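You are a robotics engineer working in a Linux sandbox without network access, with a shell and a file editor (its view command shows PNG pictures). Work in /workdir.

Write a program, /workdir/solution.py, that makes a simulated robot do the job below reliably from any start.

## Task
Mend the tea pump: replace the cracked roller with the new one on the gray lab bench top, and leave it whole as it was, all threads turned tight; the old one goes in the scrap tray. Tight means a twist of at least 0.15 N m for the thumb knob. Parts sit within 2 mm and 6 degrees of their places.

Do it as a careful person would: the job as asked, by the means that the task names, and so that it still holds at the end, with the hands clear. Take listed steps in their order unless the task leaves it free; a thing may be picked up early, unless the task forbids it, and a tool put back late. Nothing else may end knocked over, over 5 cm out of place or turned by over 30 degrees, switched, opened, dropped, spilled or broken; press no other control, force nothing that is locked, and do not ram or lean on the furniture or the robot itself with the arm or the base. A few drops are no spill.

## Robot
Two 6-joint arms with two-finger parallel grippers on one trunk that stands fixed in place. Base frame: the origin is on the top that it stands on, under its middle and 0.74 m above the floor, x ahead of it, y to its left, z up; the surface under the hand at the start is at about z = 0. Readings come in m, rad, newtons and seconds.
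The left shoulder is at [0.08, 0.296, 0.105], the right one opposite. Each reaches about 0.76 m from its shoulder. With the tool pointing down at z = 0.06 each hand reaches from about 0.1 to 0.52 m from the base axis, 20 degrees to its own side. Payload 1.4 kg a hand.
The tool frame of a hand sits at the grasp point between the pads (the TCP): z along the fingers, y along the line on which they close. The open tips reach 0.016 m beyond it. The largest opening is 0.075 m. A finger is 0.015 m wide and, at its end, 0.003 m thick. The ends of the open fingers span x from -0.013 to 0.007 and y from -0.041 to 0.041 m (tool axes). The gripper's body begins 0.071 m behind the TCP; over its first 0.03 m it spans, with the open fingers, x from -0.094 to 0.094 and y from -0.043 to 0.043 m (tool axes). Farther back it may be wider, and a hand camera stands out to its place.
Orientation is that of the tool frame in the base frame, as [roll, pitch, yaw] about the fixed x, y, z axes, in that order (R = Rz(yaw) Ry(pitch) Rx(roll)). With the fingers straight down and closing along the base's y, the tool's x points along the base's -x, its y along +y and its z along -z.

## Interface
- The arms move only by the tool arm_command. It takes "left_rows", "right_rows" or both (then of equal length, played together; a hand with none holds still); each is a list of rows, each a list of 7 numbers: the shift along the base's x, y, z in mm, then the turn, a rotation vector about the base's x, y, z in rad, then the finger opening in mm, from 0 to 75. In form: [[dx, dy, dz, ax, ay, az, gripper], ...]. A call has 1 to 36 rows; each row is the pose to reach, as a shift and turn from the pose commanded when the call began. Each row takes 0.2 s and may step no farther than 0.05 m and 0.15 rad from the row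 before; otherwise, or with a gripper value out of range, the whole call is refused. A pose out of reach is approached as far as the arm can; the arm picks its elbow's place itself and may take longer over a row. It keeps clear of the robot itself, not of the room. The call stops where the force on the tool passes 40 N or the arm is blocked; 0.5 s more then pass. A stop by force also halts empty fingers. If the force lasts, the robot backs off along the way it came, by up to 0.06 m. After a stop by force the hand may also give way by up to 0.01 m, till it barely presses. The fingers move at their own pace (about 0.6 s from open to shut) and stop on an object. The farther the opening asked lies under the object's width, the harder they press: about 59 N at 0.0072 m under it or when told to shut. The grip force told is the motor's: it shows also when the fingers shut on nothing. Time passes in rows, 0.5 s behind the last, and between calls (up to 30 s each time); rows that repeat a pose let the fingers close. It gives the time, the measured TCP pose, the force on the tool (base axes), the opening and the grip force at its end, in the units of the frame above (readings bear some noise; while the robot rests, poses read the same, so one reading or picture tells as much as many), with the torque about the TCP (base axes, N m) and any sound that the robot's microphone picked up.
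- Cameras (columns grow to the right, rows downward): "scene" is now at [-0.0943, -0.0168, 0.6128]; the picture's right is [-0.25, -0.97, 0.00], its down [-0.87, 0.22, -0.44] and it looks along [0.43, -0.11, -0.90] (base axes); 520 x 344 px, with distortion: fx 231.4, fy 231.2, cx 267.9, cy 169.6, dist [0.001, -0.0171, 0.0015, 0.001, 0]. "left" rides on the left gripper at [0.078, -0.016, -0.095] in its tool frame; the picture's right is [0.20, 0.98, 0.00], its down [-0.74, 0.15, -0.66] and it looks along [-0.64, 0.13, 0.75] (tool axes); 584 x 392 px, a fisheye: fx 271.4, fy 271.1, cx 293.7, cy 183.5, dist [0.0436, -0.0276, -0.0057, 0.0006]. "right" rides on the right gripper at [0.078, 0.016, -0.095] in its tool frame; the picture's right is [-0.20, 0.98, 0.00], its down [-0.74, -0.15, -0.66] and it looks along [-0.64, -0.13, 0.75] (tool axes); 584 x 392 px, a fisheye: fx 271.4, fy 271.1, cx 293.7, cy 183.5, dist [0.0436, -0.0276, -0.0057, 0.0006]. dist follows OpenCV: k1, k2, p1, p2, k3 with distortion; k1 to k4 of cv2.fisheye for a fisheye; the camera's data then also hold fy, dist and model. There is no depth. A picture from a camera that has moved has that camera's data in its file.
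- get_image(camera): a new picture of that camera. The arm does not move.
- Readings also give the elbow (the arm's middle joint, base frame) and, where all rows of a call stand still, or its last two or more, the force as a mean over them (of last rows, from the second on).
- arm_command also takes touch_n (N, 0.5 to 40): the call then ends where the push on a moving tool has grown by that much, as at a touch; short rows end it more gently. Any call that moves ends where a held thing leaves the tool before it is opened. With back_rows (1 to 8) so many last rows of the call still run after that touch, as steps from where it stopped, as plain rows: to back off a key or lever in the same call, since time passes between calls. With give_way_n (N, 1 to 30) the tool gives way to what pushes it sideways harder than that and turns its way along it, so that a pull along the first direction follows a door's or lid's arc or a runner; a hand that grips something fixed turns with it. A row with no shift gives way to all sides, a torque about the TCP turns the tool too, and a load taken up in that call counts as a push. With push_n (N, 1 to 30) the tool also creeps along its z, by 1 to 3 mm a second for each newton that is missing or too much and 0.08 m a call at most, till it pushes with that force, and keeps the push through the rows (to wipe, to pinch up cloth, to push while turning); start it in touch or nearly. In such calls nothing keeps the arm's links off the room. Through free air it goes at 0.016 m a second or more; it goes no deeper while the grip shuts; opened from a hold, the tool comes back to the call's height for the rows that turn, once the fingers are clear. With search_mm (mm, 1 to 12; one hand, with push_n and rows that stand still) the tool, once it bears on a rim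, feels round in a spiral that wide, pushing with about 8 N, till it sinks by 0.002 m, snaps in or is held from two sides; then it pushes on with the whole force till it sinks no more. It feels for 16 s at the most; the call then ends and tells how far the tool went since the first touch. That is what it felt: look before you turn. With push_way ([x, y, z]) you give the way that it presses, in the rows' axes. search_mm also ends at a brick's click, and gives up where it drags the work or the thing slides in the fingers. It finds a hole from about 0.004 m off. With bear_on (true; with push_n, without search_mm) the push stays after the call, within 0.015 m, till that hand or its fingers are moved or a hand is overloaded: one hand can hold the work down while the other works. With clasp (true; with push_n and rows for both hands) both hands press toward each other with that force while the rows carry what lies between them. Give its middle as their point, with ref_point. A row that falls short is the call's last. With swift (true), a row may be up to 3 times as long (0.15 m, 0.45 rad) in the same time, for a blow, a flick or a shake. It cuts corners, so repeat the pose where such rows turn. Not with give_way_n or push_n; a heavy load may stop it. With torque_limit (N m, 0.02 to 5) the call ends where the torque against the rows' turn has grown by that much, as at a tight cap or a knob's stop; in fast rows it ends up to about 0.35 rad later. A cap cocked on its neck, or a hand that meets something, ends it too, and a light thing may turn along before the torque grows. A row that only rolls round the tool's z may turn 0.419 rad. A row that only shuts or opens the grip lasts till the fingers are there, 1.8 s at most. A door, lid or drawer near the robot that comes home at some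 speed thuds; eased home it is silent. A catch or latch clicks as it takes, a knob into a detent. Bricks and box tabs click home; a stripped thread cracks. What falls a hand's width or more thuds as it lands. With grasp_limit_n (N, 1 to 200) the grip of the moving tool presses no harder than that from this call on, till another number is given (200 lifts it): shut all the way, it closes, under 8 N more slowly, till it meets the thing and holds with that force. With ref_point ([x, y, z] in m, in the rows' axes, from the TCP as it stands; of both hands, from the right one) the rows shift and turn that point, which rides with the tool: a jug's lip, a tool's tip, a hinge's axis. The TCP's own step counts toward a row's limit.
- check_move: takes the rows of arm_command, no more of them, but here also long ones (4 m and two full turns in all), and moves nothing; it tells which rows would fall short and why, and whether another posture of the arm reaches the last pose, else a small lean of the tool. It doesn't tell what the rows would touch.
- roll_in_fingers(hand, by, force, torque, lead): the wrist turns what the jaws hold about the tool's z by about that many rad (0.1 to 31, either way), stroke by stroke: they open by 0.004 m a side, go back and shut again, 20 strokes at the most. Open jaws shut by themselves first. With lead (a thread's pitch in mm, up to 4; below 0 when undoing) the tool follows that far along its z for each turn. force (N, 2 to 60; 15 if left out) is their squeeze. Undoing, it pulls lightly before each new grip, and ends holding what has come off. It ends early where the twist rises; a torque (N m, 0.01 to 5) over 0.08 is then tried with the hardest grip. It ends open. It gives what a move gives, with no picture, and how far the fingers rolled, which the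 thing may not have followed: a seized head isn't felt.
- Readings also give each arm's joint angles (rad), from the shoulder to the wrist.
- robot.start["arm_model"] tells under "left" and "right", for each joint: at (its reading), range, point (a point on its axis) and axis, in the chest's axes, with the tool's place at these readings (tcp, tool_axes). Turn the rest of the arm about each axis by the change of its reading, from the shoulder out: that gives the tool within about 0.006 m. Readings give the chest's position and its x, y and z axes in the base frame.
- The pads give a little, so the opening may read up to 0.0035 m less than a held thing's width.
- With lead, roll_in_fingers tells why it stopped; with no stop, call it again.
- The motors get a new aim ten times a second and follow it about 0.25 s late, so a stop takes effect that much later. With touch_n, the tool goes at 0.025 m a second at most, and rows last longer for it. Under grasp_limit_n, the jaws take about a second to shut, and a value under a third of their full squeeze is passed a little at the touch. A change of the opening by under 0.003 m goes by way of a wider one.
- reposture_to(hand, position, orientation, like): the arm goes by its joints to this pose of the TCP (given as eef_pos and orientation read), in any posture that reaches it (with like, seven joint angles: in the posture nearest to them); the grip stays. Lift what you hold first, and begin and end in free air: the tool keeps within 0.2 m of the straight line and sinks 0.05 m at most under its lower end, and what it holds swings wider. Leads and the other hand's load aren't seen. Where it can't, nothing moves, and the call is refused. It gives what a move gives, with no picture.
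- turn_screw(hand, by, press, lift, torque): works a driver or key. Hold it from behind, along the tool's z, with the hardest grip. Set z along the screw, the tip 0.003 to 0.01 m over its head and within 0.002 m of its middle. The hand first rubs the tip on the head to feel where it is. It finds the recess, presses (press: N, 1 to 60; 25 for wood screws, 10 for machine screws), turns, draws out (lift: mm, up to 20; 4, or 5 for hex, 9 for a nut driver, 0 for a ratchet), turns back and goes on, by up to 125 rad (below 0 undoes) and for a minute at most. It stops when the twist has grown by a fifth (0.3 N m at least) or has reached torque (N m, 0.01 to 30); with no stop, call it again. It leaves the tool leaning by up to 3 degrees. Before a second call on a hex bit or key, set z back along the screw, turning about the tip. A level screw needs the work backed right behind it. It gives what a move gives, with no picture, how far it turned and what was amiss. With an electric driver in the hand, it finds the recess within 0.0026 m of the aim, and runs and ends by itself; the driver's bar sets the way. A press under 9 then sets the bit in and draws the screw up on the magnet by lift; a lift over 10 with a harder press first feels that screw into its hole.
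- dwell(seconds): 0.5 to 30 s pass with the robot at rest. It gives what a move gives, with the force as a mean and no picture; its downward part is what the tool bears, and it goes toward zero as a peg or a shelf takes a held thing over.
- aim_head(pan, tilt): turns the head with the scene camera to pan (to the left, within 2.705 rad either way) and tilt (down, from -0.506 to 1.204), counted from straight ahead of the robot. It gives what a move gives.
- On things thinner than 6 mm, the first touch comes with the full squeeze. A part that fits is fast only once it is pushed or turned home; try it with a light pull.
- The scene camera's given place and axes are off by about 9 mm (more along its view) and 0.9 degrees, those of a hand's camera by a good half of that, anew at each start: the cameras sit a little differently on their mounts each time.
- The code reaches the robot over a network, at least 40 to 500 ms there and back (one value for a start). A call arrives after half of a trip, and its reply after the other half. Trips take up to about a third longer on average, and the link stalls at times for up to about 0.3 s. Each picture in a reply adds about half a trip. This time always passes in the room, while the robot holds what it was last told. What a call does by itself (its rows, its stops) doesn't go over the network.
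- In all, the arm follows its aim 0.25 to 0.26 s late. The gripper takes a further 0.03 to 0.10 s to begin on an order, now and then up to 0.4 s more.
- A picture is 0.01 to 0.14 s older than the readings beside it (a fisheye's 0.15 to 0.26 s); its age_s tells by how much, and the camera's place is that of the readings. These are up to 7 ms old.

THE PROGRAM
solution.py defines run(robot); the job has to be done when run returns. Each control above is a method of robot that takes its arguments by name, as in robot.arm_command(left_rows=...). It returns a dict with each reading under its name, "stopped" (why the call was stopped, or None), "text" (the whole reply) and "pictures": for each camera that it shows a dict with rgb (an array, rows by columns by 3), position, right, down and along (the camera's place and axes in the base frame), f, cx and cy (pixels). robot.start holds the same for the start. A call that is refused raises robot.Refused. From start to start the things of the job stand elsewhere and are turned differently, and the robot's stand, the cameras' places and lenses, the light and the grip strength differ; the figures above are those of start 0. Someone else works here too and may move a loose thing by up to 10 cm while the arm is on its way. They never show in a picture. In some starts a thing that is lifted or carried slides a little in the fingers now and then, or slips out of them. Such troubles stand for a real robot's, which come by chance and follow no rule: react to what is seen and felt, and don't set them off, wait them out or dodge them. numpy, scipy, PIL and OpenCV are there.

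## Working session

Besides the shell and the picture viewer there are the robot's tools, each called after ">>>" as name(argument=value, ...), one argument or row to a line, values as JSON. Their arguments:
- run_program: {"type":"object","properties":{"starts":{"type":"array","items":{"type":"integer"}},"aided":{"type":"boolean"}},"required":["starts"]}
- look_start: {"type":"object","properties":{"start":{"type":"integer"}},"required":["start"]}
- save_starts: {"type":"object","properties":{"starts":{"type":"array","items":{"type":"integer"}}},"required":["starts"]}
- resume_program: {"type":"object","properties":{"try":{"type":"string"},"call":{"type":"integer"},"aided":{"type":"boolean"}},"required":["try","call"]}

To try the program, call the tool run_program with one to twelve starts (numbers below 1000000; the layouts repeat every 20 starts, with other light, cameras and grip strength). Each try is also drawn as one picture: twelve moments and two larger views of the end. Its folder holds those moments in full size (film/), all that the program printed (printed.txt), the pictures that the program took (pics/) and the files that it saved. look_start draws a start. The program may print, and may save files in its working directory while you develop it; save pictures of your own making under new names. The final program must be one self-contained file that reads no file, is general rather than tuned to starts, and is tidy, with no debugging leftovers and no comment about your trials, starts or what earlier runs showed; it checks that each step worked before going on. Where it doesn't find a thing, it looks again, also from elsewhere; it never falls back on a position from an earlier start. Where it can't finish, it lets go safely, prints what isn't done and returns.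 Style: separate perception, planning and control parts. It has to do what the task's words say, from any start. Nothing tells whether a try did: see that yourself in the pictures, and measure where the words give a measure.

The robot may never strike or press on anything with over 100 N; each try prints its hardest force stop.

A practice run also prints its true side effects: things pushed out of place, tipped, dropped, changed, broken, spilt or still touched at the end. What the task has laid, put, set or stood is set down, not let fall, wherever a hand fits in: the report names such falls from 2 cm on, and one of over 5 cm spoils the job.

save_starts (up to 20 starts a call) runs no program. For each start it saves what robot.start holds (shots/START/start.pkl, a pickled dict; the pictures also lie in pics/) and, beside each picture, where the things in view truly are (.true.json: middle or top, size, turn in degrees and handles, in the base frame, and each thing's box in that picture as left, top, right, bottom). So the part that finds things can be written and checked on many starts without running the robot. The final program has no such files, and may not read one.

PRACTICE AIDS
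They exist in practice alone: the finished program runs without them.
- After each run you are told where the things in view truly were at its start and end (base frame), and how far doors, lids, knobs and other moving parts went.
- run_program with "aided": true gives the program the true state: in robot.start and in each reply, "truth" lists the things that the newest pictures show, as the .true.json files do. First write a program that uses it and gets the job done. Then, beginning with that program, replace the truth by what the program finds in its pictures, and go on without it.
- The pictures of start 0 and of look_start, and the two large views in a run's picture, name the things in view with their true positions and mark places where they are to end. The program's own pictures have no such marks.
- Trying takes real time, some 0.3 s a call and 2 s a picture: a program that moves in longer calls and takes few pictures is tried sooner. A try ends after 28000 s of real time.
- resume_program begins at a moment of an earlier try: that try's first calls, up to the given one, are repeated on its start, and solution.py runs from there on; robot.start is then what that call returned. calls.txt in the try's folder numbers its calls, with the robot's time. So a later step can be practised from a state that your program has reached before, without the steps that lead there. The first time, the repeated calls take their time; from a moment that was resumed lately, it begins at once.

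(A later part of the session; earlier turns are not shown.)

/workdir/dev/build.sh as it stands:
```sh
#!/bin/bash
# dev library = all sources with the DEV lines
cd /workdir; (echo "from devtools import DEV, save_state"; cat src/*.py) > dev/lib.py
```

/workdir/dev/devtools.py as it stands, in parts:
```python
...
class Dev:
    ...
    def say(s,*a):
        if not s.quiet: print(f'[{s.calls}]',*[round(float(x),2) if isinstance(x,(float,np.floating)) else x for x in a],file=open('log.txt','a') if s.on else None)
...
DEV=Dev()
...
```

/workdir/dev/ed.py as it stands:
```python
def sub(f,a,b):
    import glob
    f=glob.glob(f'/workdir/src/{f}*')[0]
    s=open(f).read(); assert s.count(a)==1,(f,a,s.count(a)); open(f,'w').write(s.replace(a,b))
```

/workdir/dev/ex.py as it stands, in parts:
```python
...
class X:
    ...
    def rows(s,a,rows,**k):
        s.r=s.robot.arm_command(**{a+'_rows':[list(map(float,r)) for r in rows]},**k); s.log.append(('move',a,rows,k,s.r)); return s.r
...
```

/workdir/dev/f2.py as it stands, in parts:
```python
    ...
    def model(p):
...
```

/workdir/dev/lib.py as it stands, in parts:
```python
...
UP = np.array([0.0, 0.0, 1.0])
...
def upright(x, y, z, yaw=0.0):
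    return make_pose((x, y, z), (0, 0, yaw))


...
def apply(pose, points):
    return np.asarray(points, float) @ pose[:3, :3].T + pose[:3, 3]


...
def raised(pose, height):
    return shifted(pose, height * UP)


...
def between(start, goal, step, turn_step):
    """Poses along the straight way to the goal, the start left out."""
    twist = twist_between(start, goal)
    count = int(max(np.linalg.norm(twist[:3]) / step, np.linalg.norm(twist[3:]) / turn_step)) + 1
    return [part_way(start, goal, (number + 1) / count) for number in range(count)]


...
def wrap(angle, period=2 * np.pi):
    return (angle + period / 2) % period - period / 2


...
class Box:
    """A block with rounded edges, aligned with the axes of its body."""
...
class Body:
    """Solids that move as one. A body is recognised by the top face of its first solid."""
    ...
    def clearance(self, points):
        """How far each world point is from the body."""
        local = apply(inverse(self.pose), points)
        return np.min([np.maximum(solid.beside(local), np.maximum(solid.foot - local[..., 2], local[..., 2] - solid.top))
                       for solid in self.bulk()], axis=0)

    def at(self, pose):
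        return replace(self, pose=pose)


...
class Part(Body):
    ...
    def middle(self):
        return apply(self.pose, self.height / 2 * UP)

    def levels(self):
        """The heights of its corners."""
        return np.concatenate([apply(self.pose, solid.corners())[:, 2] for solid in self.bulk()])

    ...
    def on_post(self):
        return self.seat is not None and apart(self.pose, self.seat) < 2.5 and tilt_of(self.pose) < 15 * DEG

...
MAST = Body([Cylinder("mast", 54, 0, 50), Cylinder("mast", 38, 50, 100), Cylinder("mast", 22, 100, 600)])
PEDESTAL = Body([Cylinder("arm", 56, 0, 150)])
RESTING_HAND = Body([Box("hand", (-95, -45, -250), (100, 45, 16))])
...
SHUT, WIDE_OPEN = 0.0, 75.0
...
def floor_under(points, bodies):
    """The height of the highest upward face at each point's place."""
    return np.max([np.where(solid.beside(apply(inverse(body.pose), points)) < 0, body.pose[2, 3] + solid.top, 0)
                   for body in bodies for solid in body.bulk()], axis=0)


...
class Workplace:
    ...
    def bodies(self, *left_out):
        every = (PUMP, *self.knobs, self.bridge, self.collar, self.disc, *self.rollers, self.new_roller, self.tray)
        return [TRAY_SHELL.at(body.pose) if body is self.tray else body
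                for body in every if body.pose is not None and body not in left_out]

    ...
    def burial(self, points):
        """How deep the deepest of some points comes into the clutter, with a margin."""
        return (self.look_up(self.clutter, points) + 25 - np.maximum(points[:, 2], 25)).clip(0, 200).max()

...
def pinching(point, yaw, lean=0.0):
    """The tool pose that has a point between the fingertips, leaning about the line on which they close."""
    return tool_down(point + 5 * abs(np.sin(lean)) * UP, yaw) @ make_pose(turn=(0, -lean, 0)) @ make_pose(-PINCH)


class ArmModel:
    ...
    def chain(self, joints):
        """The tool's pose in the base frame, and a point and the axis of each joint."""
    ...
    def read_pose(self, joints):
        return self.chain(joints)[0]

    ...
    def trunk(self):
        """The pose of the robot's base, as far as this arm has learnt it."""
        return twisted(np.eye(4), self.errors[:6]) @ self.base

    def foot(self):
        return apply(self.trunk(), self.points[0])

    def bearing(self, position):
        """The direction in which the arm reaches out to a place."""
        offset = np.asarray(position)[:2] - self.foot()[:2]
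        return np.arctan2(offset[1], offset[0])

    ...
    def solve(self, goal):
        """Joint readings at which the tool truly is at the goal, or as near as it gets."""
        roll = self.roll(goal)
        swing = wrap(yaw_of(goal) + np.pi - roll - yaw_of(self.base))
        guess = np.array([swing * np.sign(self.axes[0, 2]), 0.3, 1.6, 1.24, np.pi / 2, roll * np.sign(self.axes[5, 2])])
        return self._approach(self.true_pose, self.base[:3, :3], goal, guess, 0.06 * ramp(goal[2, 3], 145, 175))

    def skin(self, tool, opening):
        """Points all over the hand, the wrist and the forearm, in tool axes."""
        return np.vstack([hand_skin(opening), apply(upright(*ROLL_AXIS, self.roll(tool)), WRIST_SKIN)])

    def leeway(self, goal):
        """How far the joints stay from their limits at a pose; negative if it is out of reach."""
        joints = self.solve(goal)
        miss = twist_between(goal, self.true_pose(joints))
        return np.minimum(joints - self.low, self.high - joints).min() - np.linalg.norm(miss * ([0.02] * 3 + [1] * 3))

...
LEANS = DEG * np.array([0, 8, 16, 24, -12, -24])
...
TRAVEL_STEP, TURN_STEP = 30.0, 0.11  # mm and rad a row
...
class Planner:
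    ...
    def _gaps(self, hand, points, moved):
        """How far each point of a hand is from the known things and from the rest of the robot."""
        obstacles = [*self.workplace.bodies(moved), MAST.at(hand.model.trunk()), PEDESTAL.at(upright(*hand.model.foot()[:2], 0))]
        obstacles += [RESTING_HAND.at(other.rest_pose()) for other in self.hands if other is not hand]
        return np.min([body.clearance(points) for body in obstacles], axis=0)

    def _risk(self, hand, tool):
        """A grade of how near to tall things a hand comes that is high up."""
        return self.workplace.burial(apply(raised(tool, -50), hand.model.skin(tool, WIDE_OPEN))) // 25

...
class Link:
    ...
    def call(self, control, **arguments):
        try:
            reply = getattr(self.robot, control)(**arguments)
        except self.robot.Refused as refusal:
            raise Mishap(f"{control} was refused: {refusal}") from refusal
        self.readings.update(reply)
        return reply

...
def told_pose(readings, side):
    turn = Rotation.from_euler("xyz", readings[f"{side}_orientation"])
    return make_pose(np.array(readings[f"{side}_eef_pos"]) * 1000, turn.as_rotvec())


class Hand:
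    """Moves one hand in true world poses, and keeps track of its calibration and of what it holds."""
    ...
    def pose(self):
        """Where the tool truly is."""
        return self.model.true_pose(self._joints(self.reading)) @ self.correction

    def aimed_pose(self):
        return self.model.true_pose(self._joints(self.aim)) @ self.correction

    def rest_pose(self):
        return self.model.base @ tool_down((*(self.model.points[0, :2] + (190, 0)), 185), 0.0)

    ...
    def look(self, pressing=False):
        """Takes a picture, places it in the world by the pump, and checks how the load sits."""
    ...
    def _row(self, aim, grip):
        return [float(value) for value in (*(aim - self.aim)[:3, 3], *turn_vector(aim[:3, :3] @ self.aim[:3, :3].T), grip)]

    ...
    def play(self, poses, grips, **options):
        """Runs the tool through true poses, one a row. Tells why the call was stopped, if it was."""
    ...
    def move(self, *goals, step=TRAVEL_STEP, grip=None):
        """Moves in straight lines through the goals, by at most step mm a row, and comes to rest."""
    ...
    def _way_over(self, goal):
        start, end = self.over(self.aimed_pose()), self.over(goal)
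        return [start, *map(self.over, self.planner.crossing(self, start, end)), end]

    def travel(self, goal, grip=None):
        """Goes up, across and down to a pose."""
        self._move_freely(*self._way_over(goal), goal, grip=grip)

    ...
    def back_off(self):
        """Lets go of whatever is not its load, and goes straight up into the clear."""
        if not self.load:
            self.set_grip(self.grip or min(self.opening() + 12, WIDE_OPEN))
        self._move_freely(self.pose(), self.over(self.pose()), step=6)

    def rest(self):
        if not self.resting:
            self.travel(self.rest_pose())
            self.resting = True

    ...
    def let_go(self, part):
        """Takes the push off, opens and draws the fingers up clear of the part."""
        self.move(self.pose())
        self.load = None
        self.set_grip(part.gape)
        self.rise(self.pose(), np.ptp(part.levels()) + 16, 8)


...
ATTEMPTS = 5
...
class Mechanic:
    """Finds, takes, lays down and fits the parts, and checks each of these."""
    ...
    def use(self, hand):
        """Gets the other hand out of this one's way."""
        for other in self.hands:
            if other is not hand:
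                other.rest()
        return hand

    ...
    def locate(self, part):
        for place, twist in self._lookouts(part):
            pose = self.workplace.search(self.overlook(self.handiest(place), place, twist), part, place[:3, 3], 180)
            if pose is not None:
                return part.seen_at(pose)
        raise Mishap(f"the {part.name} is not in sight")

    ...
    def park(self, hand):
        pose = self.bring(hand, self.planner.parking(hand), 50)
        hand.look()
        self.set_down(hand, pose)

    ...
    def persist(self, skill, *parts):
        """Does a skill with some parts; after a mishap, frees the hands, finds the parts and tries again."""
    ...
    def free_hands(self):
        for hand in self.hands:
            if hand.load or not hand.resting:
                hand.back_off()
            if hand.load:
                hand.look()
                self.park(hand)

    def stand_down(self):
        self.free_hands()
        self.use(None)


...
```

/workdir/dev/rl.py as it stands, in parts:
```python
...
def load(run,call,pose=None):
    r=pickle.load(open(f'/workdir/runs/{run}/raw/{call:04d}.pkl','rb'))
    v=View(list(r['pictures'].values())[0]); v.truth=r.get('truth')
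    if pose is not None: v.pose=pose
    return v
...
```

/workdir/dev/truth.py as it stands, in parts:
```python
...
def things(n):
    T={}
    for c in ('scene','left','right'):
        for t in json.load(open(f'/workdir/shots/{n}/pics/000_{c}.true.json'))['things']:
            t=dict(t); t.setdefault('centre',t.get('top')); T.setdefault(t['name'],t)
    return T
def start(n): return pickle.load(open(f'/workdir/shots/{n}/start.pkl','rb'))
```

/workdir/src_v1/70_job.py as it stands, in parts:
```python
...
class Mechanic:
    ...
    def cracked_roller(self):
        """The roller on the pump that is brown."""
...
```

View /workdir/runs/017_start29/film.png

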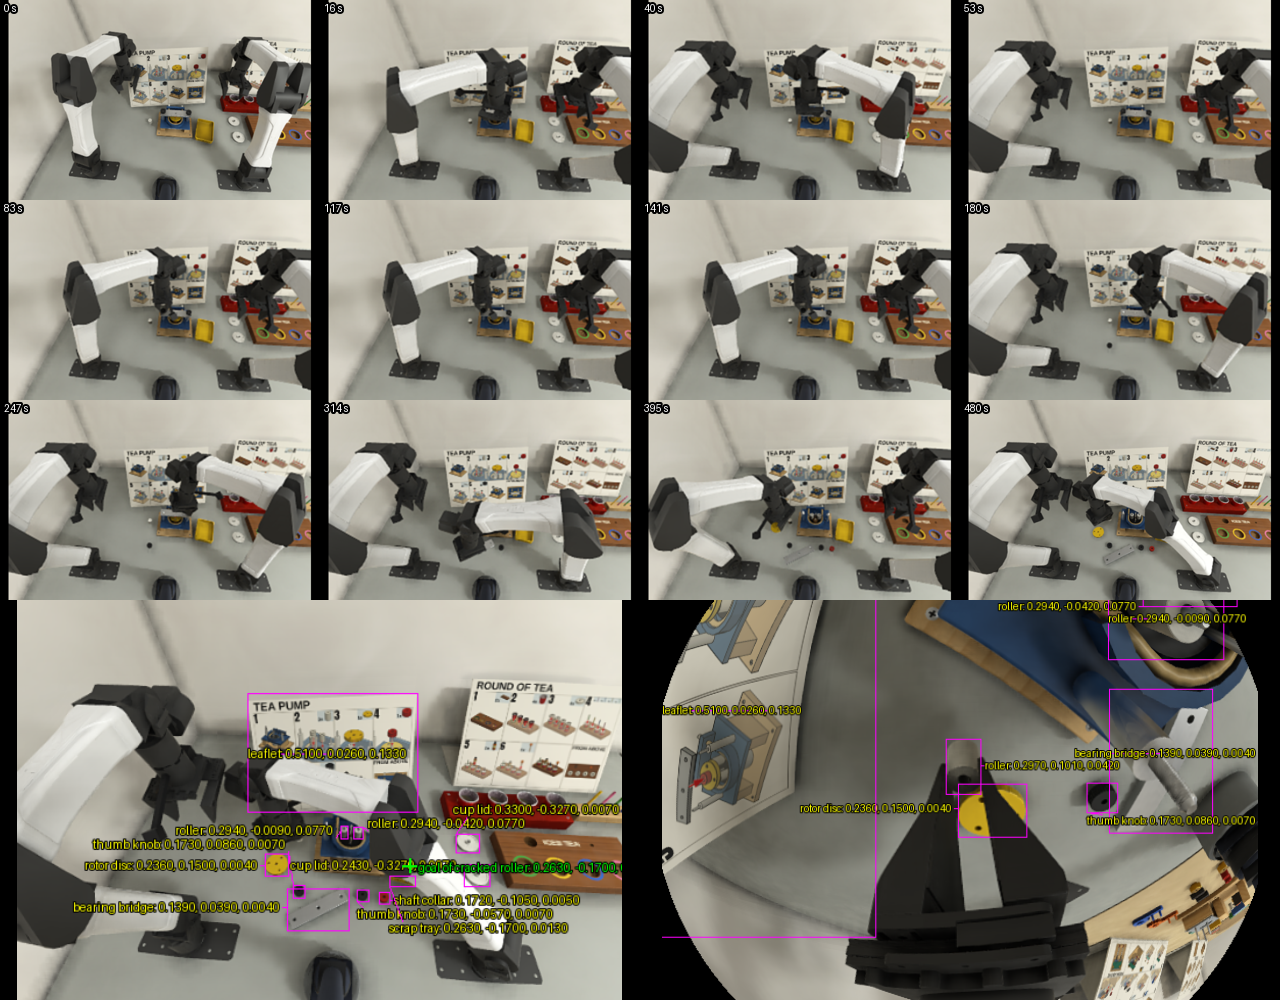

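```bash
cd /workdir/dev; cp ../solution.py ../banked_017.py; cat > ../solution.py <<'EOF'
import sys; sys.path.insert(0,'/workdir/dev')
from lib import *
import pickle
def run(robot):
    DEV.quiet=True
    m=Mechanic(robot); m.scene_base=np.eye(4)
    m.hands[:]=[Hand(m.link,s,m.planner,np.eye(4)) for s in ('left','right')]
    for h in m.hands: h.move(h.rest_pose(),grip=30.)
    rng=np.random.default_rng(0); out=[]
    while len(out)<260:
        h,o=m.hands[::1 if len(out)%2 else -1]; sg=1 if h.side=='right' else -1
        p=np.array([rng.uniform(130,400),sg*rng.uniform(60,190),rng.choice([8,60,150])])
        t=pinching(p,h.model.bearing(p)+rng.uniform(-2.2,2.2),rng.choice(LEANS))
        if h.model.leeway(t)<0: continue
        poses=h._way_over(t)[::-3][::-1]+[t]
        aims=[h.model.read_pose(h.model.solve(q)) for q in poses]
        r=robot.check_move(**{h.side+'_rows':[h._row(a,40) for a in aims]})
        g=[RESTING_HAND.at(o.rest_pose()).clearance(apply(a,h.model.skin(a,40))).min() for a in aims]
        out.append((h.side,aims,g,r['text']))
    pickle.dump(out,open('probe.pkl','wb'))
EOF
```

```text
(no output)
```

>>> run_program(
  starts=[9],
  aided=true,
)

```text
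start 9: the program ran to its end; ended at 98 s after 262 calls; force stops 0; side effects: none; picture: runs/018_start9/film.png
truly, at the start (base frame, m): roller middle [0.296, 0.1, 0.012], turned -9.0 degrees; roller middle [0.294, -0.009, 0.077], turned -90.0 degrees; rotor disc middle [0.285, -0.025, 0.093], turned -90.0 degrees; bearing bridge middle [0.285, -0.025, 0.112], turned -90.0 degrees; thumb knob middle [0.285, 0.031, 0.123], turned -90.0 degrees; thumb knob middle [0.285, -0.081, 0.123], turned -90.0 degrees; cracked roller middle [0.266, -0.025, 0.077], turned -90.0 degrees; scrap tray top [0.263, -0.17, 0.004], turned -101.0 degrees; sample cup middle [0.435, -0.333, 0.049], turned -90.0 degrees; cup lid middle [0.33, -0.327, 0.007], turned -90.0 degrees; sample cup middle [0.435, -0.408, 0.049], turned -90.0 degrees; cup lid middle [0.243, -0.327, 0.007], turned -90.0 degrees; sample cup middle [0.435, -0.483, 0.049], turned -90.0 degrees; scrap tray middle [0.263, -0.17, 0.013], turned -101.0 degrees; leaflet middle [0.51, 0.026, 0.133], turned -82.0 degrees; sample cup middle [0.435, -0.558, 0.049], turned -90.0 degrees
truly, at the end (base frame, m): roller middle [0.296, 0.1, 0.012], turned -9.0 degrees; roller middle [0.294, -0.041, 0.077], turned -90.0 degrees; roller middle [0.294, -0.009, 0.077], turned -90.0 degrees; rotor disc middle [0.285, -0.025, 0.093], turned -90.0 degrees; bearing bridge middle [0.285, -0.025, 0.112], turned -90.0 degrees; shaft collar middle [0.285, -0.025, 0.102], turned -90.0 degrees; thumb knob middle [0.285, 0.031, 0.123], turned -90.0 degrees; thumb knob middle [0.285, -0.081, 0.123], turned -90.0 degrees; cracked roller middle [0.266, -0.025, 0.077], turned -90.0 degrees; scrap tray top [0.263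, -0.17, 0.004], turned -101.0 degrees; cup lid middle [0.243, -0.327, 0.007], turned -90.0 degrees; cup lid middle [0.33, -0.327, 0.007], turned -90.0 degrees; scrap tray middle [0.263, -0.17, 0.013], turned -101.0 degrees; sample cup middle [0.435, -0.333, 0.049], turned -90.0 degrees; sample cup middle [0.435, -0.408, 0.049], turned -90.0 degrees; sample cup middle [0.435, -0.483, 0.049], turned -90.0 degrees
```

```bash
cd /workdir/dev; python - <<'EOF'
import pickle,collections,re,numpy as np
o=pickle.load(open('../runs/018_start9/probe.pkl','rb'))
D=collections.defaultdict(list)
for s,a,g,t in o:
    k=re.findall(r'\(row (\d+): ([^;]*);',t)
    D[k[0][1] if k else 'ok'].append(round(min(g[:int(k[0][0])] if k else g)))
for k,v in D.items(): print(k,len(v),sorted(v)[:15],sorted(v)[-15:])
EOF
```

```text
ok 240 [-29, -27, -24, -19, -17, -16, -15, -15, -14, -13, -13, -13, -12, -11, -9] [106, 106, 107, 108, 109, 111, 113, 120, 120, 122, 123, 128, 130, 131, 138]
joint 4 at its end (1 is at the shoulder) 11 [-9, 24, 47, 58, 58, 64, 73, 74, 79, 91, 99] [-9, 24, 47, 58, 58, 64, 73, 74, 79, 91, 99]
the arm can't take that pose from this posture 2 [0, 19] [0, 19]
the arm would meet the other arm 6 [-35, -34, -27, -26, -23, -15] [-35, -34, -27, -26, -23, -15]
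joint 4, 6 at its end (1 is at the shoulder) 1 [88] [88]
```

```bash
cd /workdir; cat > solution.py <<'EOF'
def run(robot):
    print(robot.start['text'][:1200])
EOF
```

```text
(no output)
```

>>> resume_program(
  try="017_start29",
  call=187,
)

```text
start 29: the program ran to its end; ended at 471 s after 0 calls; force stops 0; side effects: pump roller0 is still touched; picture: runs/019_start29/film.png
truly, at the start (base frame, m): roller middle [0.296, 0.1, 0.012], turned -9.0 degrees; rotor disc middle [0.285, -0.025, 0.093], turned -90.0 degrees; bearing bridge middle [0.285, -0.025, 0.112], turned -90.0 degrees; thumb knob middle [0.285, 0.031, 0.123], turned -90.0 degrees; thumb knob middle [0.285, -0.081, 0.123], turned -90.0 degrees; cracked roller middle [0.266, -0.025, 0.077], turned -90.0 degrees; scrap tray top [0.263, -0.17, 0.004], turned -101.0 degrees; sample cup middle [0.435, -0.333, 0.049], turned -90.0 degrees; cup lid middle [0.33, -0.327, 0.007], turned -90.0 degrees; sample cup middle [0.435, -0.408, 0.049], turned -90.0 degrees; cup lid middle [0.243, -0.327, 0.007], turned -90.0 degrees; sample cup middle [0.435, -0.483, 0.049], turned -90.0 degrees; scrap tray middle [0.263, -0.17, 0.013], turned -101.0 degrees; leaflet middle [0.51, 0.026, 0.133], turned -82.0 degrees; sample cup middle [0.435, -0.558, 0.049], turned -90.0 degrees; tasting board middle [0.285, -0.545, 0.016], turned -90.0 degrees
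truly, at the end (base frame, m): roller middle [0.297, 0.101, 0.042], turned -9.0 degrees; roller middle [0.294, -0.042, 0.077], turned -90.0 degrees; roller middle [0.294, -0.009, 0.077], turned -90.0 degrees; rotor disc middle [0.236, 0.15, 0.004], turned -60.0 degrees; bearing bridge middle [0.139, 0.039, 0.004], turned -60.0 degrees; shaft collar middle [0.172, -0.105, 0.005], turned 60.0 degrees; thumb knob middle [0.173, 0.086, 0.007], turned -92.0 degrees; thumb knob middle [0.173, -0.057, 0.007], turned 18.0 degrees; leaflet middle [0.51, 0.026, 0.133], turned -82.0 degrees; scrap tray middle [0.263, -0.17, 0.013], turned -101.0 degrees; cup lid middle [0.33, -0.327, 0.007], turned -90.0 degrees; cup lid middle [0.243, -0.327, 0.007], turned -90.0 degrees
time_s: 470.8
left_eef_pos: [0.2408, 0.2928, 0.1824]
left_orientation: [-3.136, 0.164, 3.138]
left_contact_force: [0.2, -0.4, 0.7]
left_wrist_torque: [-0.02, 0.02, 0.04]
left_gripper_width: 0.0749
left_finger_force: 0.0
left_joint angles: [0.031, -0.298, 0.0, 1.829, 1.445, 1.571, 0.028]
left_elbow: [0.0032, 0.3019, 0.3569]
right_eef_pos: [0.2902, 0.1047, 0.0643]
right_orientation: [-3.121, 0.017, -0.822]
right_contact_force: [-1.1, -2.2, -0.6]
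right_wrist_torque: [0.01, 0.0, 0.02]
right_gripper_width: 0.0162
right_finger_force: 41.5
right_joint angles: [1.138, 0.885, 0.0, 0.796, 1.435, 1.562, -1.182]
right_elbow: [0.1541, -0.096, 0.272]
right hand out of reach, approached as far as the arm can: row 9 (row 9: the arm would meet the other arm; short by 0.007 m and 0.0 rad)
right joints allow a turn about the tool's z of: [0.0, -0.873]
chest position: [0.0, 0.0, 0.1051]
chest axes: [[1.0, 0.0, 0.0], [0.0, 1.0, 0.0], [0.0, 0.0, 1.0]]
head pan, tilt: [0.066, 0.852]
```

```bash
cd /workdir/dev; python - <<'EOF'
from ed import sub
sub('20','''RESTING_HAND = Body([Box("hand", (-95, -45, -250), (100, 45, 16))])''','''RESTING_ARM = Body([Box("arm", (-95, -48, -300), (250, 48, 200))])  # with the room under it, in tool axes''')
sub('50','''    def _gaps(self, hand, points, moved):
        """How far each point of a hand is from the known things and from the rest of the robot."""
        obstacles = [*self.workplace.bodies(moved), MAST.at(hand.model.trunk()), PEDESTAL.at(upright(*hand.model.foot()[:2], 0))]
        obstacles += [RESTING_HAND.at(''','''    def _gaps(self, hand, points, bodies=()):
        """How far each point of a hand is from some bodies and from the rest of the robot."""
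        obstacles = [*bodies, MAST.at(hand.model.trunk()), PEDESTAL.at(upright(*hand.model.foot()[:2], 0))]
        obstacles += [RESTING_ARM.at(''')
sub('50','''        return self.workplace.burial(apply(raised(tool, -50), hand.model.skin(tool, WIDE_OPEN))) // 25
''','''        points = apply(tool, hand.model.skin(tool, WIDE_OPEN))
        return self.workplace.burial(points - 50 * UP) // 25 + 3 * (self._gaps(hand, points).min() < 5)
''')
sub('50','''        return min(tools, key=lambda tool: (self._gaps(hand, apply(tool, hand.model.skin(tool, WIDE_OPEN)), hand.load).min() < 10,
                                            self._risk(hand, tool)))
''','''        return min(tools, key=lambda tool: self._risk(hand, tool))
''')
sub('50','self._gaps(hand, points, moved) - 0.1','self._gaps(hand, points, self.workplace.bodies(moved)) - 0.1')
sub('60','''        """Moves in straight lines through the goals, by at most step mm a row, and comes to rest."""
        poses = [self.aimed_pose()]
        for goal in goals:
            poses += [] if np.allclose(poses[-1], goal) else between(poses[-1], goal, step, TURN_STEP)
        poses = poses[1:] + poses[-1:] * 3
        stopped = self.play(poses, [self.grip if grip is None else grip] * len(poses))
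''','''        """Moves straight through the goals, by at most step mm a row, and comes to rest. A new grip begins after the first."""
        legs = [between(start, goal, step, TURN_STEP) for start, goal in zip((self.aimed_pose(), *goals), goals)]
        later = [*itertools.chain(*legs[1:]), *goals[-1:] * 3]
        stopped = self.play(legs[0] + later, [self.grip] * len(legs[0]) + [self.grip if grip is None else grip] * len(later))
''')
sub('60','''            self.travel(self.rest_pose())
''','''            self.travel(self.rest_pose(), RESTING_GAPE)
''')
sub('60','MAX_ROWS = 36\n','MAX_ROWS = 36\nRESTING_GAPE = 12.0\n')
sub('70','''    def stand_down(self):
        self.free_hands()
        self.use(None)
''','''    def stand_down(self):
        """Takes both hands to rest. A part that could not be parked is lowered onto what is under it."""
        for hand in self.hands:
            part = hand.load
            if part:
                floor = floor_under(part.middle(), self.workplace.bodies(part))
                hand.move(raised(hand.pose(), floor - part.levels().min() - 2), step=4)
                hand.let_go(part)
        self.use(None)
''')
sub('70','''    def persist(self, skill, *parts):
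        """Does a skill with some parts; after a mishap, frees the hands, finds the parts and tries again."""
        for attempt in range(ATTEMPTS):
            try:
                if attempt or any(hand.load for hand in self.hands):
                    self.free_hands()
                    for part in (part for part in parts if part.adrift or not part.on_post()):
                        self.locate(part)
                skill(*parts)
''','''    def persist(self, skill, *parts):
        """Does a skill with some parts; after a mishap, recovers and tries again. Tells whether it worked."""
        for attempt in range(ATTEMPTS):
            try:
                if attempt:
                    self.recover(parts)
                skill(*parts)
''')
sub('70','''    def free_hands(self):
        for hand in self.hands:
            if hand.load or not hand.resting:
                hand.back_off()
            if hand.load:
                hand.look()
                self.park(hand)
''','''    def recover(self, parts):
        """Frees the hands and finds out where some parts are."""
        for hand in self.hands:
            if not hand.resting:
                hand.back_off()
            if hand.load:
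                hand.look()
                self.park(hand)
        for part in parts:
            if part.adrift or not part.on_post():
                self.locate(part)
''')
sub('70','''            stuck = stuck or skill != mechanic.scrap or things.cracked_roller.on_post()
''','''            stuck = stuck or not mechanic.persist(mechanic.recover) or skill != mechanic.scrap or parts[0].on_post()
''')
sub('70','self.recover(parts)','self.recover(*parts)')
sub('70','def recover(self, parts)','def recover(self, *parts)')
EOF
bash build.sh; python -c "import lib"; cat slides.py moved.py | head -30
cat > driver_drop.py <<'EOF'
import sys; sys.path.insert(0,'/workdir/dev')
import lib, numpy as np
from lib import DEV, Hand
SEED=1; RATE=0.012
def run(robot):
    rng=np.random.default_rng(SEED+int(abs(robot.start['left_eef_pos'][0]*1e4+robot.start['right_eef_pos'][1]*1e6))); send=Hand._send; dropped={}
    def _send(s,rows,**o):
        p=s.load
        if p and dropped.get(id(p),0)<1 and len(rows)>4 and not (p.on_post() and p.pose[2,3]<p.tips[0]):
            k=int(rng.geometric(RATE))
            if k<len(rows)-2:
                dropped[id(p)]=1; r=s.link.call('arm_command',**{s.side+'_rows':rows[:k]+[rows[k-1][:6]+[p.width+3.]]*3+[rows[k-1][:6]+[0.]]*2})
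                s.aim=s.reading=lib.told_pose(r,s.side); DEV.say('DROP',p.name,(s.pose()@s.hold)[:3,3]); rows=[[0.]*7]
        return send(s,rows,**o)
    Hand._send=_send
    lib.run(DEV.wrap(robot))
EOF
cp driver_drop.py ../solution.py
```

```text
import re,sys,numpy as np
for d in sys.argv[1:]:
    prev=None
    for l in open(d+'/log.txt'):
        if ' took ' in l: name=' '.join(l.split()[2:4]); prev=None
        if 'wider' in l:
            x=l.split(); v=np.array(re.findall(r'\[([^\[\]]+)\]',l)[1].split(),float)
            if float(x[3])>float(x[2])+0.12 or float(x[2])<0.5: print(d.split('/')[-1],x[0],name,'wider',x[2],x[3],v.round(1))
        if '  hold' in l:
            v=np.array(re.findall(r'\[([^\[\]]+)\]',l)[1].split(),float)
            if np.abs(v[:3]).max()>2.5 or np.abs(v[3:]).max()>3: print(d.split('/')[-1],l.split()[0],name,'hold',*l.split()[2:4],v.round(1),l[l.find('TRUE'):].strip())
"""Lists when things moved on the bench according to the truth in an aided run."""
import pickle,glob,sys,numpy as np
for d in sys.argv[1:]:
    last={}
    for f in sorted(glob.glob(f'{d}/raw/0*.pkl')):
        r=pickle.load(open(f,'rb')); c=int(f[-8:-4])
        for t in r.get('truth') or []:
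            if 'centre' not in t: continue
            p=np.array(t['centre'])*1000; n=t['name']
            if n=='leaflet' and p[1]<-400 or n in('sample cup','cup lid','thumb knob','reusable straw') or (n!='leaflet' and p[2]>17): continue
            if n in last and np.linalg.norm(p-last[n][1])>6 and abs(p[2]-last[n][1][2])<1.1 and np.linalg.norm(p-last[n][1])<200: print(d.split('/')[-1],n,last[n][0],last[n][1].round(),last[n][2],'->',c,p.round(),t['yaw'])
            last[n]=(c,p,t['yaw'])
```

>>> run_program(
  starts=[9,7,8,14,17,2,4,11],
  aided=true,
)

```text
start 9: the program ran to its end; ended at 1129 s after 425 calls; force stops 0; side effects: none; picture: runs/020_start9/film.png
truly, at the start (base frame, m): roller middle [0.296, 0.1, 0.012], turned -9.0 degrees; roller middle [0.294, -0.009, 0.077], turned -90.0 degrees; rotor disc middle [0.285, -0.025, 0.093], turned -90.0 degrees; bearing bridge middle [0.285, -0.025, 0.112], turned -90.0 degrees; thumb knob middle [0.285, 0.031, 0.123], turned -90.0 degrees; thumb knob middle [0.285, -0.081, 0.123], turned -90.0 degrees; cracked roller middle [0.266, -0.025, 0.077], turned -90.0 degrees; scrap tray top [0.263, -0.17, 0.004], turned -101.0 degrees; sample cup middle [0.435, -0.333, 0.049], turned -90.0 degrees; cup lid middle [0.33, -0.327, 0.007], turned -90.0 degrees; sample cup middle [0.435, -0.408, 0.049], turned -90.0 degrees; cup lid middle [0.243, -0.327, 0.007], turned -90.0 degrees; sample cup middle [0.435, -0.483, 0.049], turned -90.0 degrees; scrap tray middle [0.263, -0.17, 0.013], turned -101.0 degrees; leaflet middle [0.51, 0.026, 0.133], turned -82.0 degrees; sample cup middle [0.435, -0.558, 0.049], turned -90.0 degrees
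truly, at the end (base frame, m): roller middle [0.266, -0.025, 0.077], turned -24.0 degrees; roller middle [0.295, -0.042, 0.077], turned -90.0 degrees; rotor disc middle [0.285, -0.025, 0.093], turned -90.0 degrees; bearing bridge middle [0.285, -0.025, 0.112], turned -90.0 degrees; shaft collar middle [0.285, -0.025, 0.102], turned -149.0 degrees; thumb knob middle [0.285, 0.031, 0.123], turned -53.0 degrees; thumb knob middle [0.285, -0.081, 0.123], turned -48.0 degrees; cracked roller middle [0.262, -0.169, 0.016], turned 166.0 degrees; scrap tray top [0.263, -0.17, 0.004], turned -101.0 degrees; cup lid middle [0.243, -0.327, 0.007], turned -90.0 degrees; cup lid middle [0.33, -0.327, 0.007], turned -90.0 degrees; scrap tray middle [0.263, -0.17, 0.013], turned -101.0 degrees; sample cup middle [0.435, -0.333, 0.049], turned -90.0 degrees; sample cup middle [0.435, -0.408, 0.049], turned -90.0 degrees; sample cup middle [0.435, -0.483, 0.049], turned -90.0 degrees; tasting board middle [0.285, -0.545, 0.016], turned -90.0 degrees
Setback: the shaft collar left the fingers.
Setback: the rotor disc left the fingers.
The pump is mended.

start 7: the program ran to its end; ended at 659 s after 282 calls; force stops 0; side effects: none; picture: runs/020_start7/film.png
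truly, at the start (base frame, m): roller middle [0.184, 0.128, 0.012], turned -130.0 degrees; rotor disc middle [0.235, -0.125, 0.093], turned -90.0 degrees; bearing bridge middle [0.235, -0.125, 0.112], turned -90.0 degrees; thumb knob middle [0.235, -0.069, 0.123], turned -90.0 degrees; thumb knob middle [0.235, -0.181, 0.123], turned -90.0 degrees; cracked roller middle [0.216, -0.125, 0.077], turned -90.0 degrees; scrap tray top [0.233, -0.32, 0.004], turned -74.0 degrees; scrap tray middle [0.233, -0.32, 0.013], turned -74.0 degrees; sample cup middle [0.385, -0.433, 0.049], turned -90.0 degrees; cup lid middle [0.28, -0.427, 0.007], turned -90.0 degrees; cup lid middle [0.193, -0.427, 0.007], turned -90.0 degrees; sample cup middle [0.385, -0.508, 0.049], turned -90.0 degrees; leaflet middle [0.484, -0.132, 0.133], turned -98.0 degrees; sample cup middle [0.385, -0.583, 0.049], turned -90.0 degrees; tasting board middle [0.235, -0.645, 0.016], turned -90.0 degrees; sample cup middle [0.385, -0.658, 0.049], turned -90.0 degrees
truly, at the end (base frame, m): roller middle [0.216, -0.125, 0.077], turned 50.0 degrees; roller middle [0.245, -0.142, 0.077], turned -89.0 degrees; rotor disc middle [0.235, -0.125, 0.093], turned -90.0 degrees; bearing bridge middle [0.139, 0.019, 0.004], turned -90.0 degrees; shaft collar middle [0.06, -0.026, 0.005], turned -22.0 degrees; thumb knob middle [0.251, 0.005, 0.007], turned -126.0 degrees; thumb knob middle [0.124, -0.126, 0.007], turned 15.0 degrees; cracked roller middle [0.233, -0.321, 0.016], turned -41.0 degrees; scrap tray top [0.233, -0.32, 0.004], turned -74.0 degrees; scrap tray middle [0.233, -0.32, 0.013], turned -74.0 degrees; cup lid middle [0.28, -0.427, 0.007], turned -90.0 degrees; cup lid middle [0.193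, -0.427, 0.007], turned -90.0 degrees; sample cup middle [0.385, -0.433, 0.049], turned -90.0 degrees; sample cup middle [0.385, -0.508, 0.049], turned -90.0 degrees; leaflet middle [0.484, -0.132, 0.133], turned -98.0 degrees; sample cup middle [0.385, -0.583, 0.049], turned -90.0 degrees
Setback: something is in the way under the thumb knob.
Setback: no hand gets at the shaft collar.
Setback: no hand gets at the shaft collar.
Setback: no hand gets at the shaft collar.
Setback: no hand gets at the shaft collar.
Setback: no hand gets at the shaft collar.
Not done: fitting the shaft collar; fitting the bridge; fitting the thumb knob; fitting the thumb knob.

start 8: the program ran to its end; ended at 612 s after 167 calls; force stops 0; side effects: none; picture: runs/020_start8/film.png
truly, at the start (base frame, m): roller middle [0.402, 0.085, 0.012], turned 115.0 degrees; rotor disc middle [0.285, -0.025, 0.093], turned -90.0 degrees; bearing bridge middle [0.285, -0.025, 0.112], turned -90.0 degrees; thumb knob middle [0.285, 0.031, 0.123], turned -90.0 degrees; thumb knob middle [0.285, -0.081, 0.123], turned -90.0 degrees; cracked roller middle [0.266, -0.025, 0.077], turned -90.0 degrees; scrap tray top [0.253, -0.182, 0.004], turned -76.0 degrees; sample cup middle [0.435, -0.333, 0.049], turned -90.0 degrees; cup lid middle [0.33, -0.327, 0.007], turned -90.0 degrees; sample cup middle [0.435, -0.408, 0.049], turned -90.0 degrees; cup lid middle [0.243, -0.327, 0.007], turned -90.0 degrees; sample cup middle [0.435, -0.483, 0.049], turned -90.0 degrees; scrap tray middle [0.253, -0.182, 0.013], turned -76.0 degrees; sample cup middle [0.435, -0.558, 0.049], turned -90.0 degrees; tasting board middle [0.285, -0.545, 0.016], turned -90.0 degrees; leaflet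 middle [0.581, -0.056, 0.133], turned -85.0 degrees
truly, at the end (base frame, m): roller middle [0.402, 0.085, 0.012], turned 115.0 degrees; roller middle [0.294, -0.041, 0.077], turned -90.0 degrees; roller middle [0.294, -0.009, 0.077], turned -90.0 degrees; rotor disc middle [0.285, -0.025, 0.093], turned -90.0 degrees; bearing bridge middle [0.301, 0.134, 0.004], turned 0.0 degrees; shaft collar middle [0.188, -0.071, 0.01], turned 95.0 degrees; thumb knob middle [0.184, 0.083, 0.007], turned -131.0 degrees; thumb knob middle [0.173, -0.088, 0.007], turned -31.0 degrees; cracked roller middle [0.266, -0.025, 0.077], turned -90.0 degrees; scrap tray top [0.253, -0.182, 0.004], turned -76.0 degrees; cup lid middle [0.243, -0.327, 0.007], turned -90.0 degrees; cup lid middle [0.33, -0.327, 0.007], turned -90.0 degrees; scrap tray middle [0.253, -0.182, 0.013], turned -76.0 degrees; sample cup middle [0.435, -0.333, 0.049], turned -90.0 degrees; sample cup middle [0.435, -0.408, 0.049], turned -90.0 degrees; tasting board middle [0.285, -0.545, 0.016], turned -90.0 degrees
Setback: something is in the way under the bridge.
Setback: the bridge left the fingers.
Setback: the shaft collar left the fingers.
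Setback: no hand gets at the shaft collar.
Setback: no hand gets at the shaft collar.
Setback: no hand gets at the shaft collar.
Setback: no hand gets at the shaft collar.
Not done: taking off the shaft collar; taking off the rotor disc; finding the cracked roller; scrapping the cracked roller; fitting the new roller; fitting the rotor disc; fitting the shaft collar; fitting the bridge; fitting the thumb knob; fitting the thumb knob.

start 14: the program ran to its end; ended at 1232 s after 487 calls; force stops 0; side effects: none; picture: runs/020_start14/film.png
truly, at the start (base frame, m): roller middle [0.257, 0.162, 0.012], turned -12.0 degrees; rotor disc middle [0.285, -0.025, 0.093], turned -90.0 degrees; bearing bridge middle [0.285, -0.025, 0.112], turned -90.0 degrees; thumb knob middle [0.285, 0.031, 0.123], turned -90.0 degrees; thumb knob middle [0.285, -0.081, 0.123], turned -90.0 degrees; cracked roller middle [0.266, -0.025, 0.077], turned -90.0 degrees; scrap tray top [0.297, -0.218, 0.004], turned -93.0 degrees; sample cup middle [0.435, -0.333, 0.049], turned -90.0 degrees; cup lid middle [0.33, -0.327, 0.007], turned -90.0 degrees; sample cup middle [0.435, -0.408, 0.049], turned -90.0 degrees; scrap tray middle [0.297, -0.218, 0.013], turned -93.0 degrees; cup lid middle [0.243, -0.327, 0.007], turned -90.0 degrees; sample cup middle [0.435, -0.483, 0.049], turned -90.0 degrees; leaflet middle [0.56, 0.106, 0.133], turned -87.0 degrees; sample cup middle [0.435, -0.558, 0.049], turned -90.0 degrees; tasting board middle [0.285, -0.545, 0.016], turned -90.0 degrees
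truly, at the end (base frame, m): roller middle [0.266, -0.025, 0.077], turned -117.0 degrees; roller middle [0.294, -0.041, 0.077], turned -90.0 degrees; roller middle [0.294, -0.009, 0.077], turned -90.0 degrees; rotor disc middle [0.285, -0.025, 0.093], turned -90.0 degrees; bearing bridge middle [0.284, -0.026, 0.112], turned -90.0 degrees; shaft collar middle [0.285, -0.025, 0.102], turned -43.0 degrees; thumb knob middle [0.285, 0.031, 0.123], turned -39.0 degrees; thumb knob middle [0.285, -0.081, 0.123], turned -35.0 degrees; cracked roller middle [0.298, -0.218, 0.016], turned -73.0 degrees; scrap tray top [0.297, -0.218, 0.004], turned -93.0 degrees; cup lid middle [0.243, -0.327, 0.007], turned -90.0 degrees; cup lid middle [0.33, -0.327, 0.007], turned -90.0 degrees; scrap tray middle [0.297, -0.218, 0.013], turned -93.0 degrees; sample cup middle [0.435, -0.333, 0.049], turned -90.0 degrees; sample cup middle [0.435, -0.408, 0.049], turned -90.0 degrees; sample cup middle [0.435, -0.483, 0.049], turned -90.0 degrees
Setback: the shaft collar left the fingers.
Setback: the new roller left the fingers.
Setback: the rotor disc left the fingers.
The pump is mended.

start 17: the program ran to its end; ended at 1157 s after 459 calls; force stops 0; side effects: none; picture: runs/020_start17/film.png
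truly, at the start (base frame, m): roller middle [0.137, 0.209, 0.012], turned -82.0 degrees; rotor disc middle [0.285, 0.075, 0.093], turned -90.0 degrees; bearing bridge middle [0.285, 0.075, 0.112], turned -90.0 degrees; thumb knob middle [0.285, 0.131, 0.123], turned -90.0 degrees; thumb knob middle [0.285, 0.019, 0.123], turned -90.0 degrees; cracked roller middle [0.266, 0.075, 0.077], turned -90.0 degrees; scrap tray top [0.205, -0.083, 0.004], turned -113.0 degrees; sample cup middle [0.435, -0.308, 0.049], turned -90.0 degrees; sample cup middle [0.435, -0.233, 0.049], turned -90.0 degrees; sample cup middle [0.435, -0.383, 0.049], turned -90.0 degrees; cup lid middle [0.33, -0.227, 0.007], turned -90.0 degrees; sample cup middle [0.435, -0.458, 0.049], turned -90.0 degrees; cup lid middle [0.243, -0.227, 0.007], turned -90.0 degrees; tasting board middle [0.285, -0.445, 0.016], turned -90.0 degrees; leaflet middle [0.629, -0.445, 0.133], turned -90.0 degrees; reusable straw middle [0.445, -0.558, 0.055], turned -90.0 degrees
truly, at the end (base frame, m): roller middle [0.266, 0.075, 0.077], turned -97.0 degrees; roller middle [0.294, 0.058, 0.077], turned -90.0 degrees; roller middle [0.294, 0.092, 0.077], turned -90.0 degrees; rotor disc middle [0.285, 0.075, 0.093], turned -89.0 degrees; bearing bridge middle [0.284, 0.074, 0.112], turned -90.0 degrees; shaft collar middle [0.285, 0.075, 0.102], turned -59.0 degrees; thumb knob middle [0.285, 0.131, 0.123], turned -172.0 degrees; thumb knob middle [0.285, 0.019, 0.123], turned 40.0 degrees; cracked roller middle [0.205, -0.081, 0.016], turned 90.0 degrees; scrap tray top [0.205, -0.083, 0.004], turned -113.0 degrees; cup lid middle [0.243, -0.227, 0.007], turned -90.0 degrees; cup lid middle [0.33, -0.227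, 0.007], turned -90.0 degrees; tasting board middle [0.285, -0.445, 0.016], turned -90.0 degrees; sample cup middle [0.435, -0.308, 0.049], turned -90.0 degrees; sample cup middle [0.435, -0.233, 0.049], turned -90.0 degrees; sample cup middle [0.435, -0.383, 0.049], turned -90.0 degrees
Setback: the thumb knob left the fingers.
Setback: the thumb knob left the fingers.
Setback: the bridge left the fingers.
Setback: the shaft collar left the fingers.
Setback: the rotor disc left the fingers.
The pump is mended.

start 2: the program ran to its end; ended at 1052 s after 413 calls; force stops 0; side effects: none; picture: runs/020_start2/film.png
truly, at the start (base frame, m): roller middle [0.297, -0.102, 0.012], turned 107.0 degrees; rotor disc middle [0.185, -0.125, 0.093], turned -90.0 degrees; bearing bridge middle [0.185, -0.125, 0.112], turned -90.0 degrees; thumb knob middle [0.185, -0.069, 0.123], turned -90.0 degrees; thumb knob middle [0.185, -0.181, 0.123], turned -90.0 degrees; cracked roller middle [0.166, -0.125, 0.077], turned -90.0 degrees; scrap tray top [0.231, -0.276, 0.004], turned -81.0 degrees; sample cup middle [0.335, -0.433, 0.049], turned -90.0 degrees; scrap tray middle [0.231, -0.276, 0.013], turned -81.0 degrees; sample cup middle [0.335, -0.508, 0.049], turned -90.0 degrees; cup lid middle [0.23, -0.427, 0.007], turned -90.0 degrees; leaflet middle [0.465, -0.007, 0.133], turned -79.0 degrees; sample cup middle [0.335, -0.583, 0.049], turned -90.0 degrees; cup lid middle [0.143, -0.427, 0.007], turned -90.0 degrees; leaflet middle [0.529, -0.645, 0.133], turned -90.0 degrees; sample cup middle [0.335, -0.658, 0.049], turned -90.0 degrees
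truly, at the end (base frame, m): roller middle [0.166, -0.125, 0.077], turned -44.0 degrees; rotor disc middle [0.185, -0.126, 0.093], turned -90.0 degrees; bearing bridge middle [0.184, -0.125, 0.112], turned -90.0 degrees; shaft collar middle [0.185, -0.125, 0.102], turned -85.0 degrees; thumb knob middle [0.185, -0.069, 0.123], turned -41.0 degrees; thumb knob middle [0.185, -0.181, 0.123], turned -168.0 degrees; cracked roller middle [0.231, -0.275, 0.016], turned -163.0 degrees; scrap tray top [0.231, -0.276, 0.004], turned -81.0 degrees; scrap tray middle [0.231, -0.276, 0.013], turned -81.0 degrees; sample cup middle [0.335, -0.433, 0.049], turned -90.0 degrees; cup lid middle [0.23, -0.427, 0.007], turned -90.0 degrees; cup lid middle [0.143, -0.427, 0.007], turned -90.0 degrees; sample cup middle [0.335, -0.508, 0.049], turned -90.0 degrees; sample cup middle [0.335, -0.583, 0.049], turned -90.0 degrees; leaflet middle [0.465, -0.007, 0.133], turned -79.0 degrees; sample cup middle [0.335, -0.658, 0.049], turned -90.0 degrees
Setback: the thumb knob left the fingers.
Setback: the shaft collar left the fingers.
The pump is mended.

start 4: the program ran to its end; ended at 1080 s after 414 calls; force stops 0; side effects: pump worn was dropped, not set down; picture: runs/020_start4/film.png
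truly, at the start (base frame, m): roller middle [0.225, 0.212, 0.012], turned -163.0 degrees; rotor disc middle [0.235, 0.075, 0.093], turned -90.0 degrees; bearing bridge middle [0.235, 0.075, 0.112], turned -90.0 degrees; thumb knob middle [0.235, 0.131, 0.123], turned -90.0 degrees; thumb knob middle [0.235, 0.019, 0.123], turned -90.0 degrees; cracked roller middle [0.216, 0.075, 0.077], turned -90.0 degrees; scrap tray top [0.266, -0.075, 0.004], turned -89.0 degrees; sample cup middle [0.385, -0.308, 0.049], turned -90.0 degrees; sample cup middle [0.385, -0.233, 0.049], turned -90.0 degrees; sample cup middle [0.385, -0.383, 0.049], turned -90.0 degrees; cup lid middle [0.28, -0.227, 0.007], turned -90.0 degrees; sample cup middle [0.385, -0.458, 0.049], turned -90.0 degrees; leaflet middle [0.579, -0.445, 0.133], turned -90.0 degrees; cup lid middle [0.193, -0.227, 0.007], turned -90.0 degrees; tasting board middle [0.235, -0.445, 0.016], turned -90.0 degrees; reusable straw middle [0.395, -0.558, 0.055], turned -90.0 degrees
truly, at the end (base frame, m): roller middle [0.216, 0.075, 0.077], turned 61.0 degrees; roller middle [0.244, 0.059, 0.077], turned -90.0 degrees; rotor disc middle [0.235, 0.075, 0.093], turned -89.0 degrees; bearing bridge middle [0.235, 0.075, 0.112], turned -90.0 degrees; thumb knob middle [0.235, 0.131, 0.123], turned -60.0 degrees; thumb knob middle [0.235, 0.019, 0.123], turned -97.0 degrees; cracked roller middle [0.268, -0.075, 0.016], turned 105.0 degrees; scrap tray top [0.266, -0.075, 0.004], turned -89.0 degrees; cup lid middle [0.28, -0.227, 0.007], turned -90.0 degrees; cup lid middle [0.193, -0.227, 0.007], turned -90.0 degrees; sample cup middle [0.385, -0.308, 0.049], turned -90.0 degrees; sample cup middle [0.385,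 -0.233, 0.049], turned -90.0 degrees; sample cup middle [0.385, -0.383, 0.049], turned -90.0 degrees; tasting board middle [0.235, -0.445, 0.016], turned -90.0 degrees; sample cup middle [0.385, -0.458, 0.049], turned -90.0 degrees; scrap tray middle [0.266, -0.075, 0.013], turned -89.0 degrees
Setback: arm_command was refused: the rows must be a list of 1 to 36 entries.
Setback: the left hand was stopped: out of reach.
Setback: the cracked roller left the fingers.
Setback: the rotor disc left the fingers.
The pump is mended.

start 11: the program ran to its end; ended at 1374 s after 460 calls; force stops 0; side effects: pump worn was dropped, not set down; picture: runs/020_start11/film.png
truly, at the start (base frame, m): roller middle [0.306, 0.084, 0.012], turned -102.0 degrees; rotor disc middle [0.235, -0.075, 0.093], turned -90.0 degrees; bearing bridge middle [0.235, -0.075, 0.112], turned -90.0 degrees; thumb knob middle [0.235, -0.019, 0.123], turned -90.0 degrees; thumb knob middle [0.235, -0.131, 0.123], turned -90.0 degrees; cracked roller middle [0.216, -0.075, 0.077], turned -90.0 degrees; scrap tray top [0.269, -0.242, 0.004], turned -73.0 degrees; sample cup middle [0.385, -0.383, 0.049], turned -90.0 degrees; sample cup middle [0.385, -0.458, 0.049], turned -90.0 degrees; scrap tray middle [0.269, -0.242, 0.013], turned -73.0 degrees; cup lid middle [0.28, -0.377, 0.007], turned -90.0 degrees; sample cup middle [0.385, -0.533, 0.049], turned -90.0 degrees; cup lid middle [0.193, -0.377, 0.007], turned -90.0 degrees; leaflet middle [0.455, -0.015, 0.133], turned -88.0 degrees; sample cup middle [0.385, -0.608, 0.049], turned -90.0 degrees; leaflet middle [0.579, -0.595, 0.133], turned -90.0 degrees
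truly, at the end (base frame, m): roller middle [0.216, -0.075, 0.077], turned 143.0 degrees; roller middle [0.244, -0.091, 0.077], turned -90.0 degrees; roller middle [0.244, -0.058, 0.077], turned -90.0 degrees; rotor disc middle [0.235, -0.075, 0.093], turned -89.0 degrees; bearing bridge middle [0.235, -0.076, 0.112], turned -90.0 degrees; shaft collar middle [0.235, -0.075, 0.102], turned -75.0 degrees; thumb knob middle [0.235, -0.019, 0.123], turned -44.0 degrees; thumb knob middle [0.235, -0.131, 0.123], turned -53.0 degrees; cracked roller middle [0.186, -0.246, 0.009], turned -113.0 degrees; scrap tray top [0.269, -0.242, 0.004], turned -73.0 degrees; scrap tray middle [0.269, -0.242, 0.013], turned -73.0 degrees; cup lid middle [0.28, -0.377, 0.007], turned -90.0 degrees; cup lid middle [0.193, -0.377, 0.007], turned -90.0 degrees; sample cup middle [0.385, -0.383, 0.049], turned -90.0 degrees; sample cup middle [0.385, -0.458, 0.049], turned -90.0 degrees; sample cup middle [0.385, -0.533, 0.049], turned -90.0 degrees
Setback: the bridge left the fingers.
Setback: the cracked roller left the fingers.
Setback: no hand gets at the cracked roller.
Setback: no hand gets at the cracked roller.
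Setback: no hand gets at the cracked roller.
Setback: no hand gets at the cracked roller.
Setback: the thumb knob left the fingers.
Not done: scrapping the cracked roller.
```

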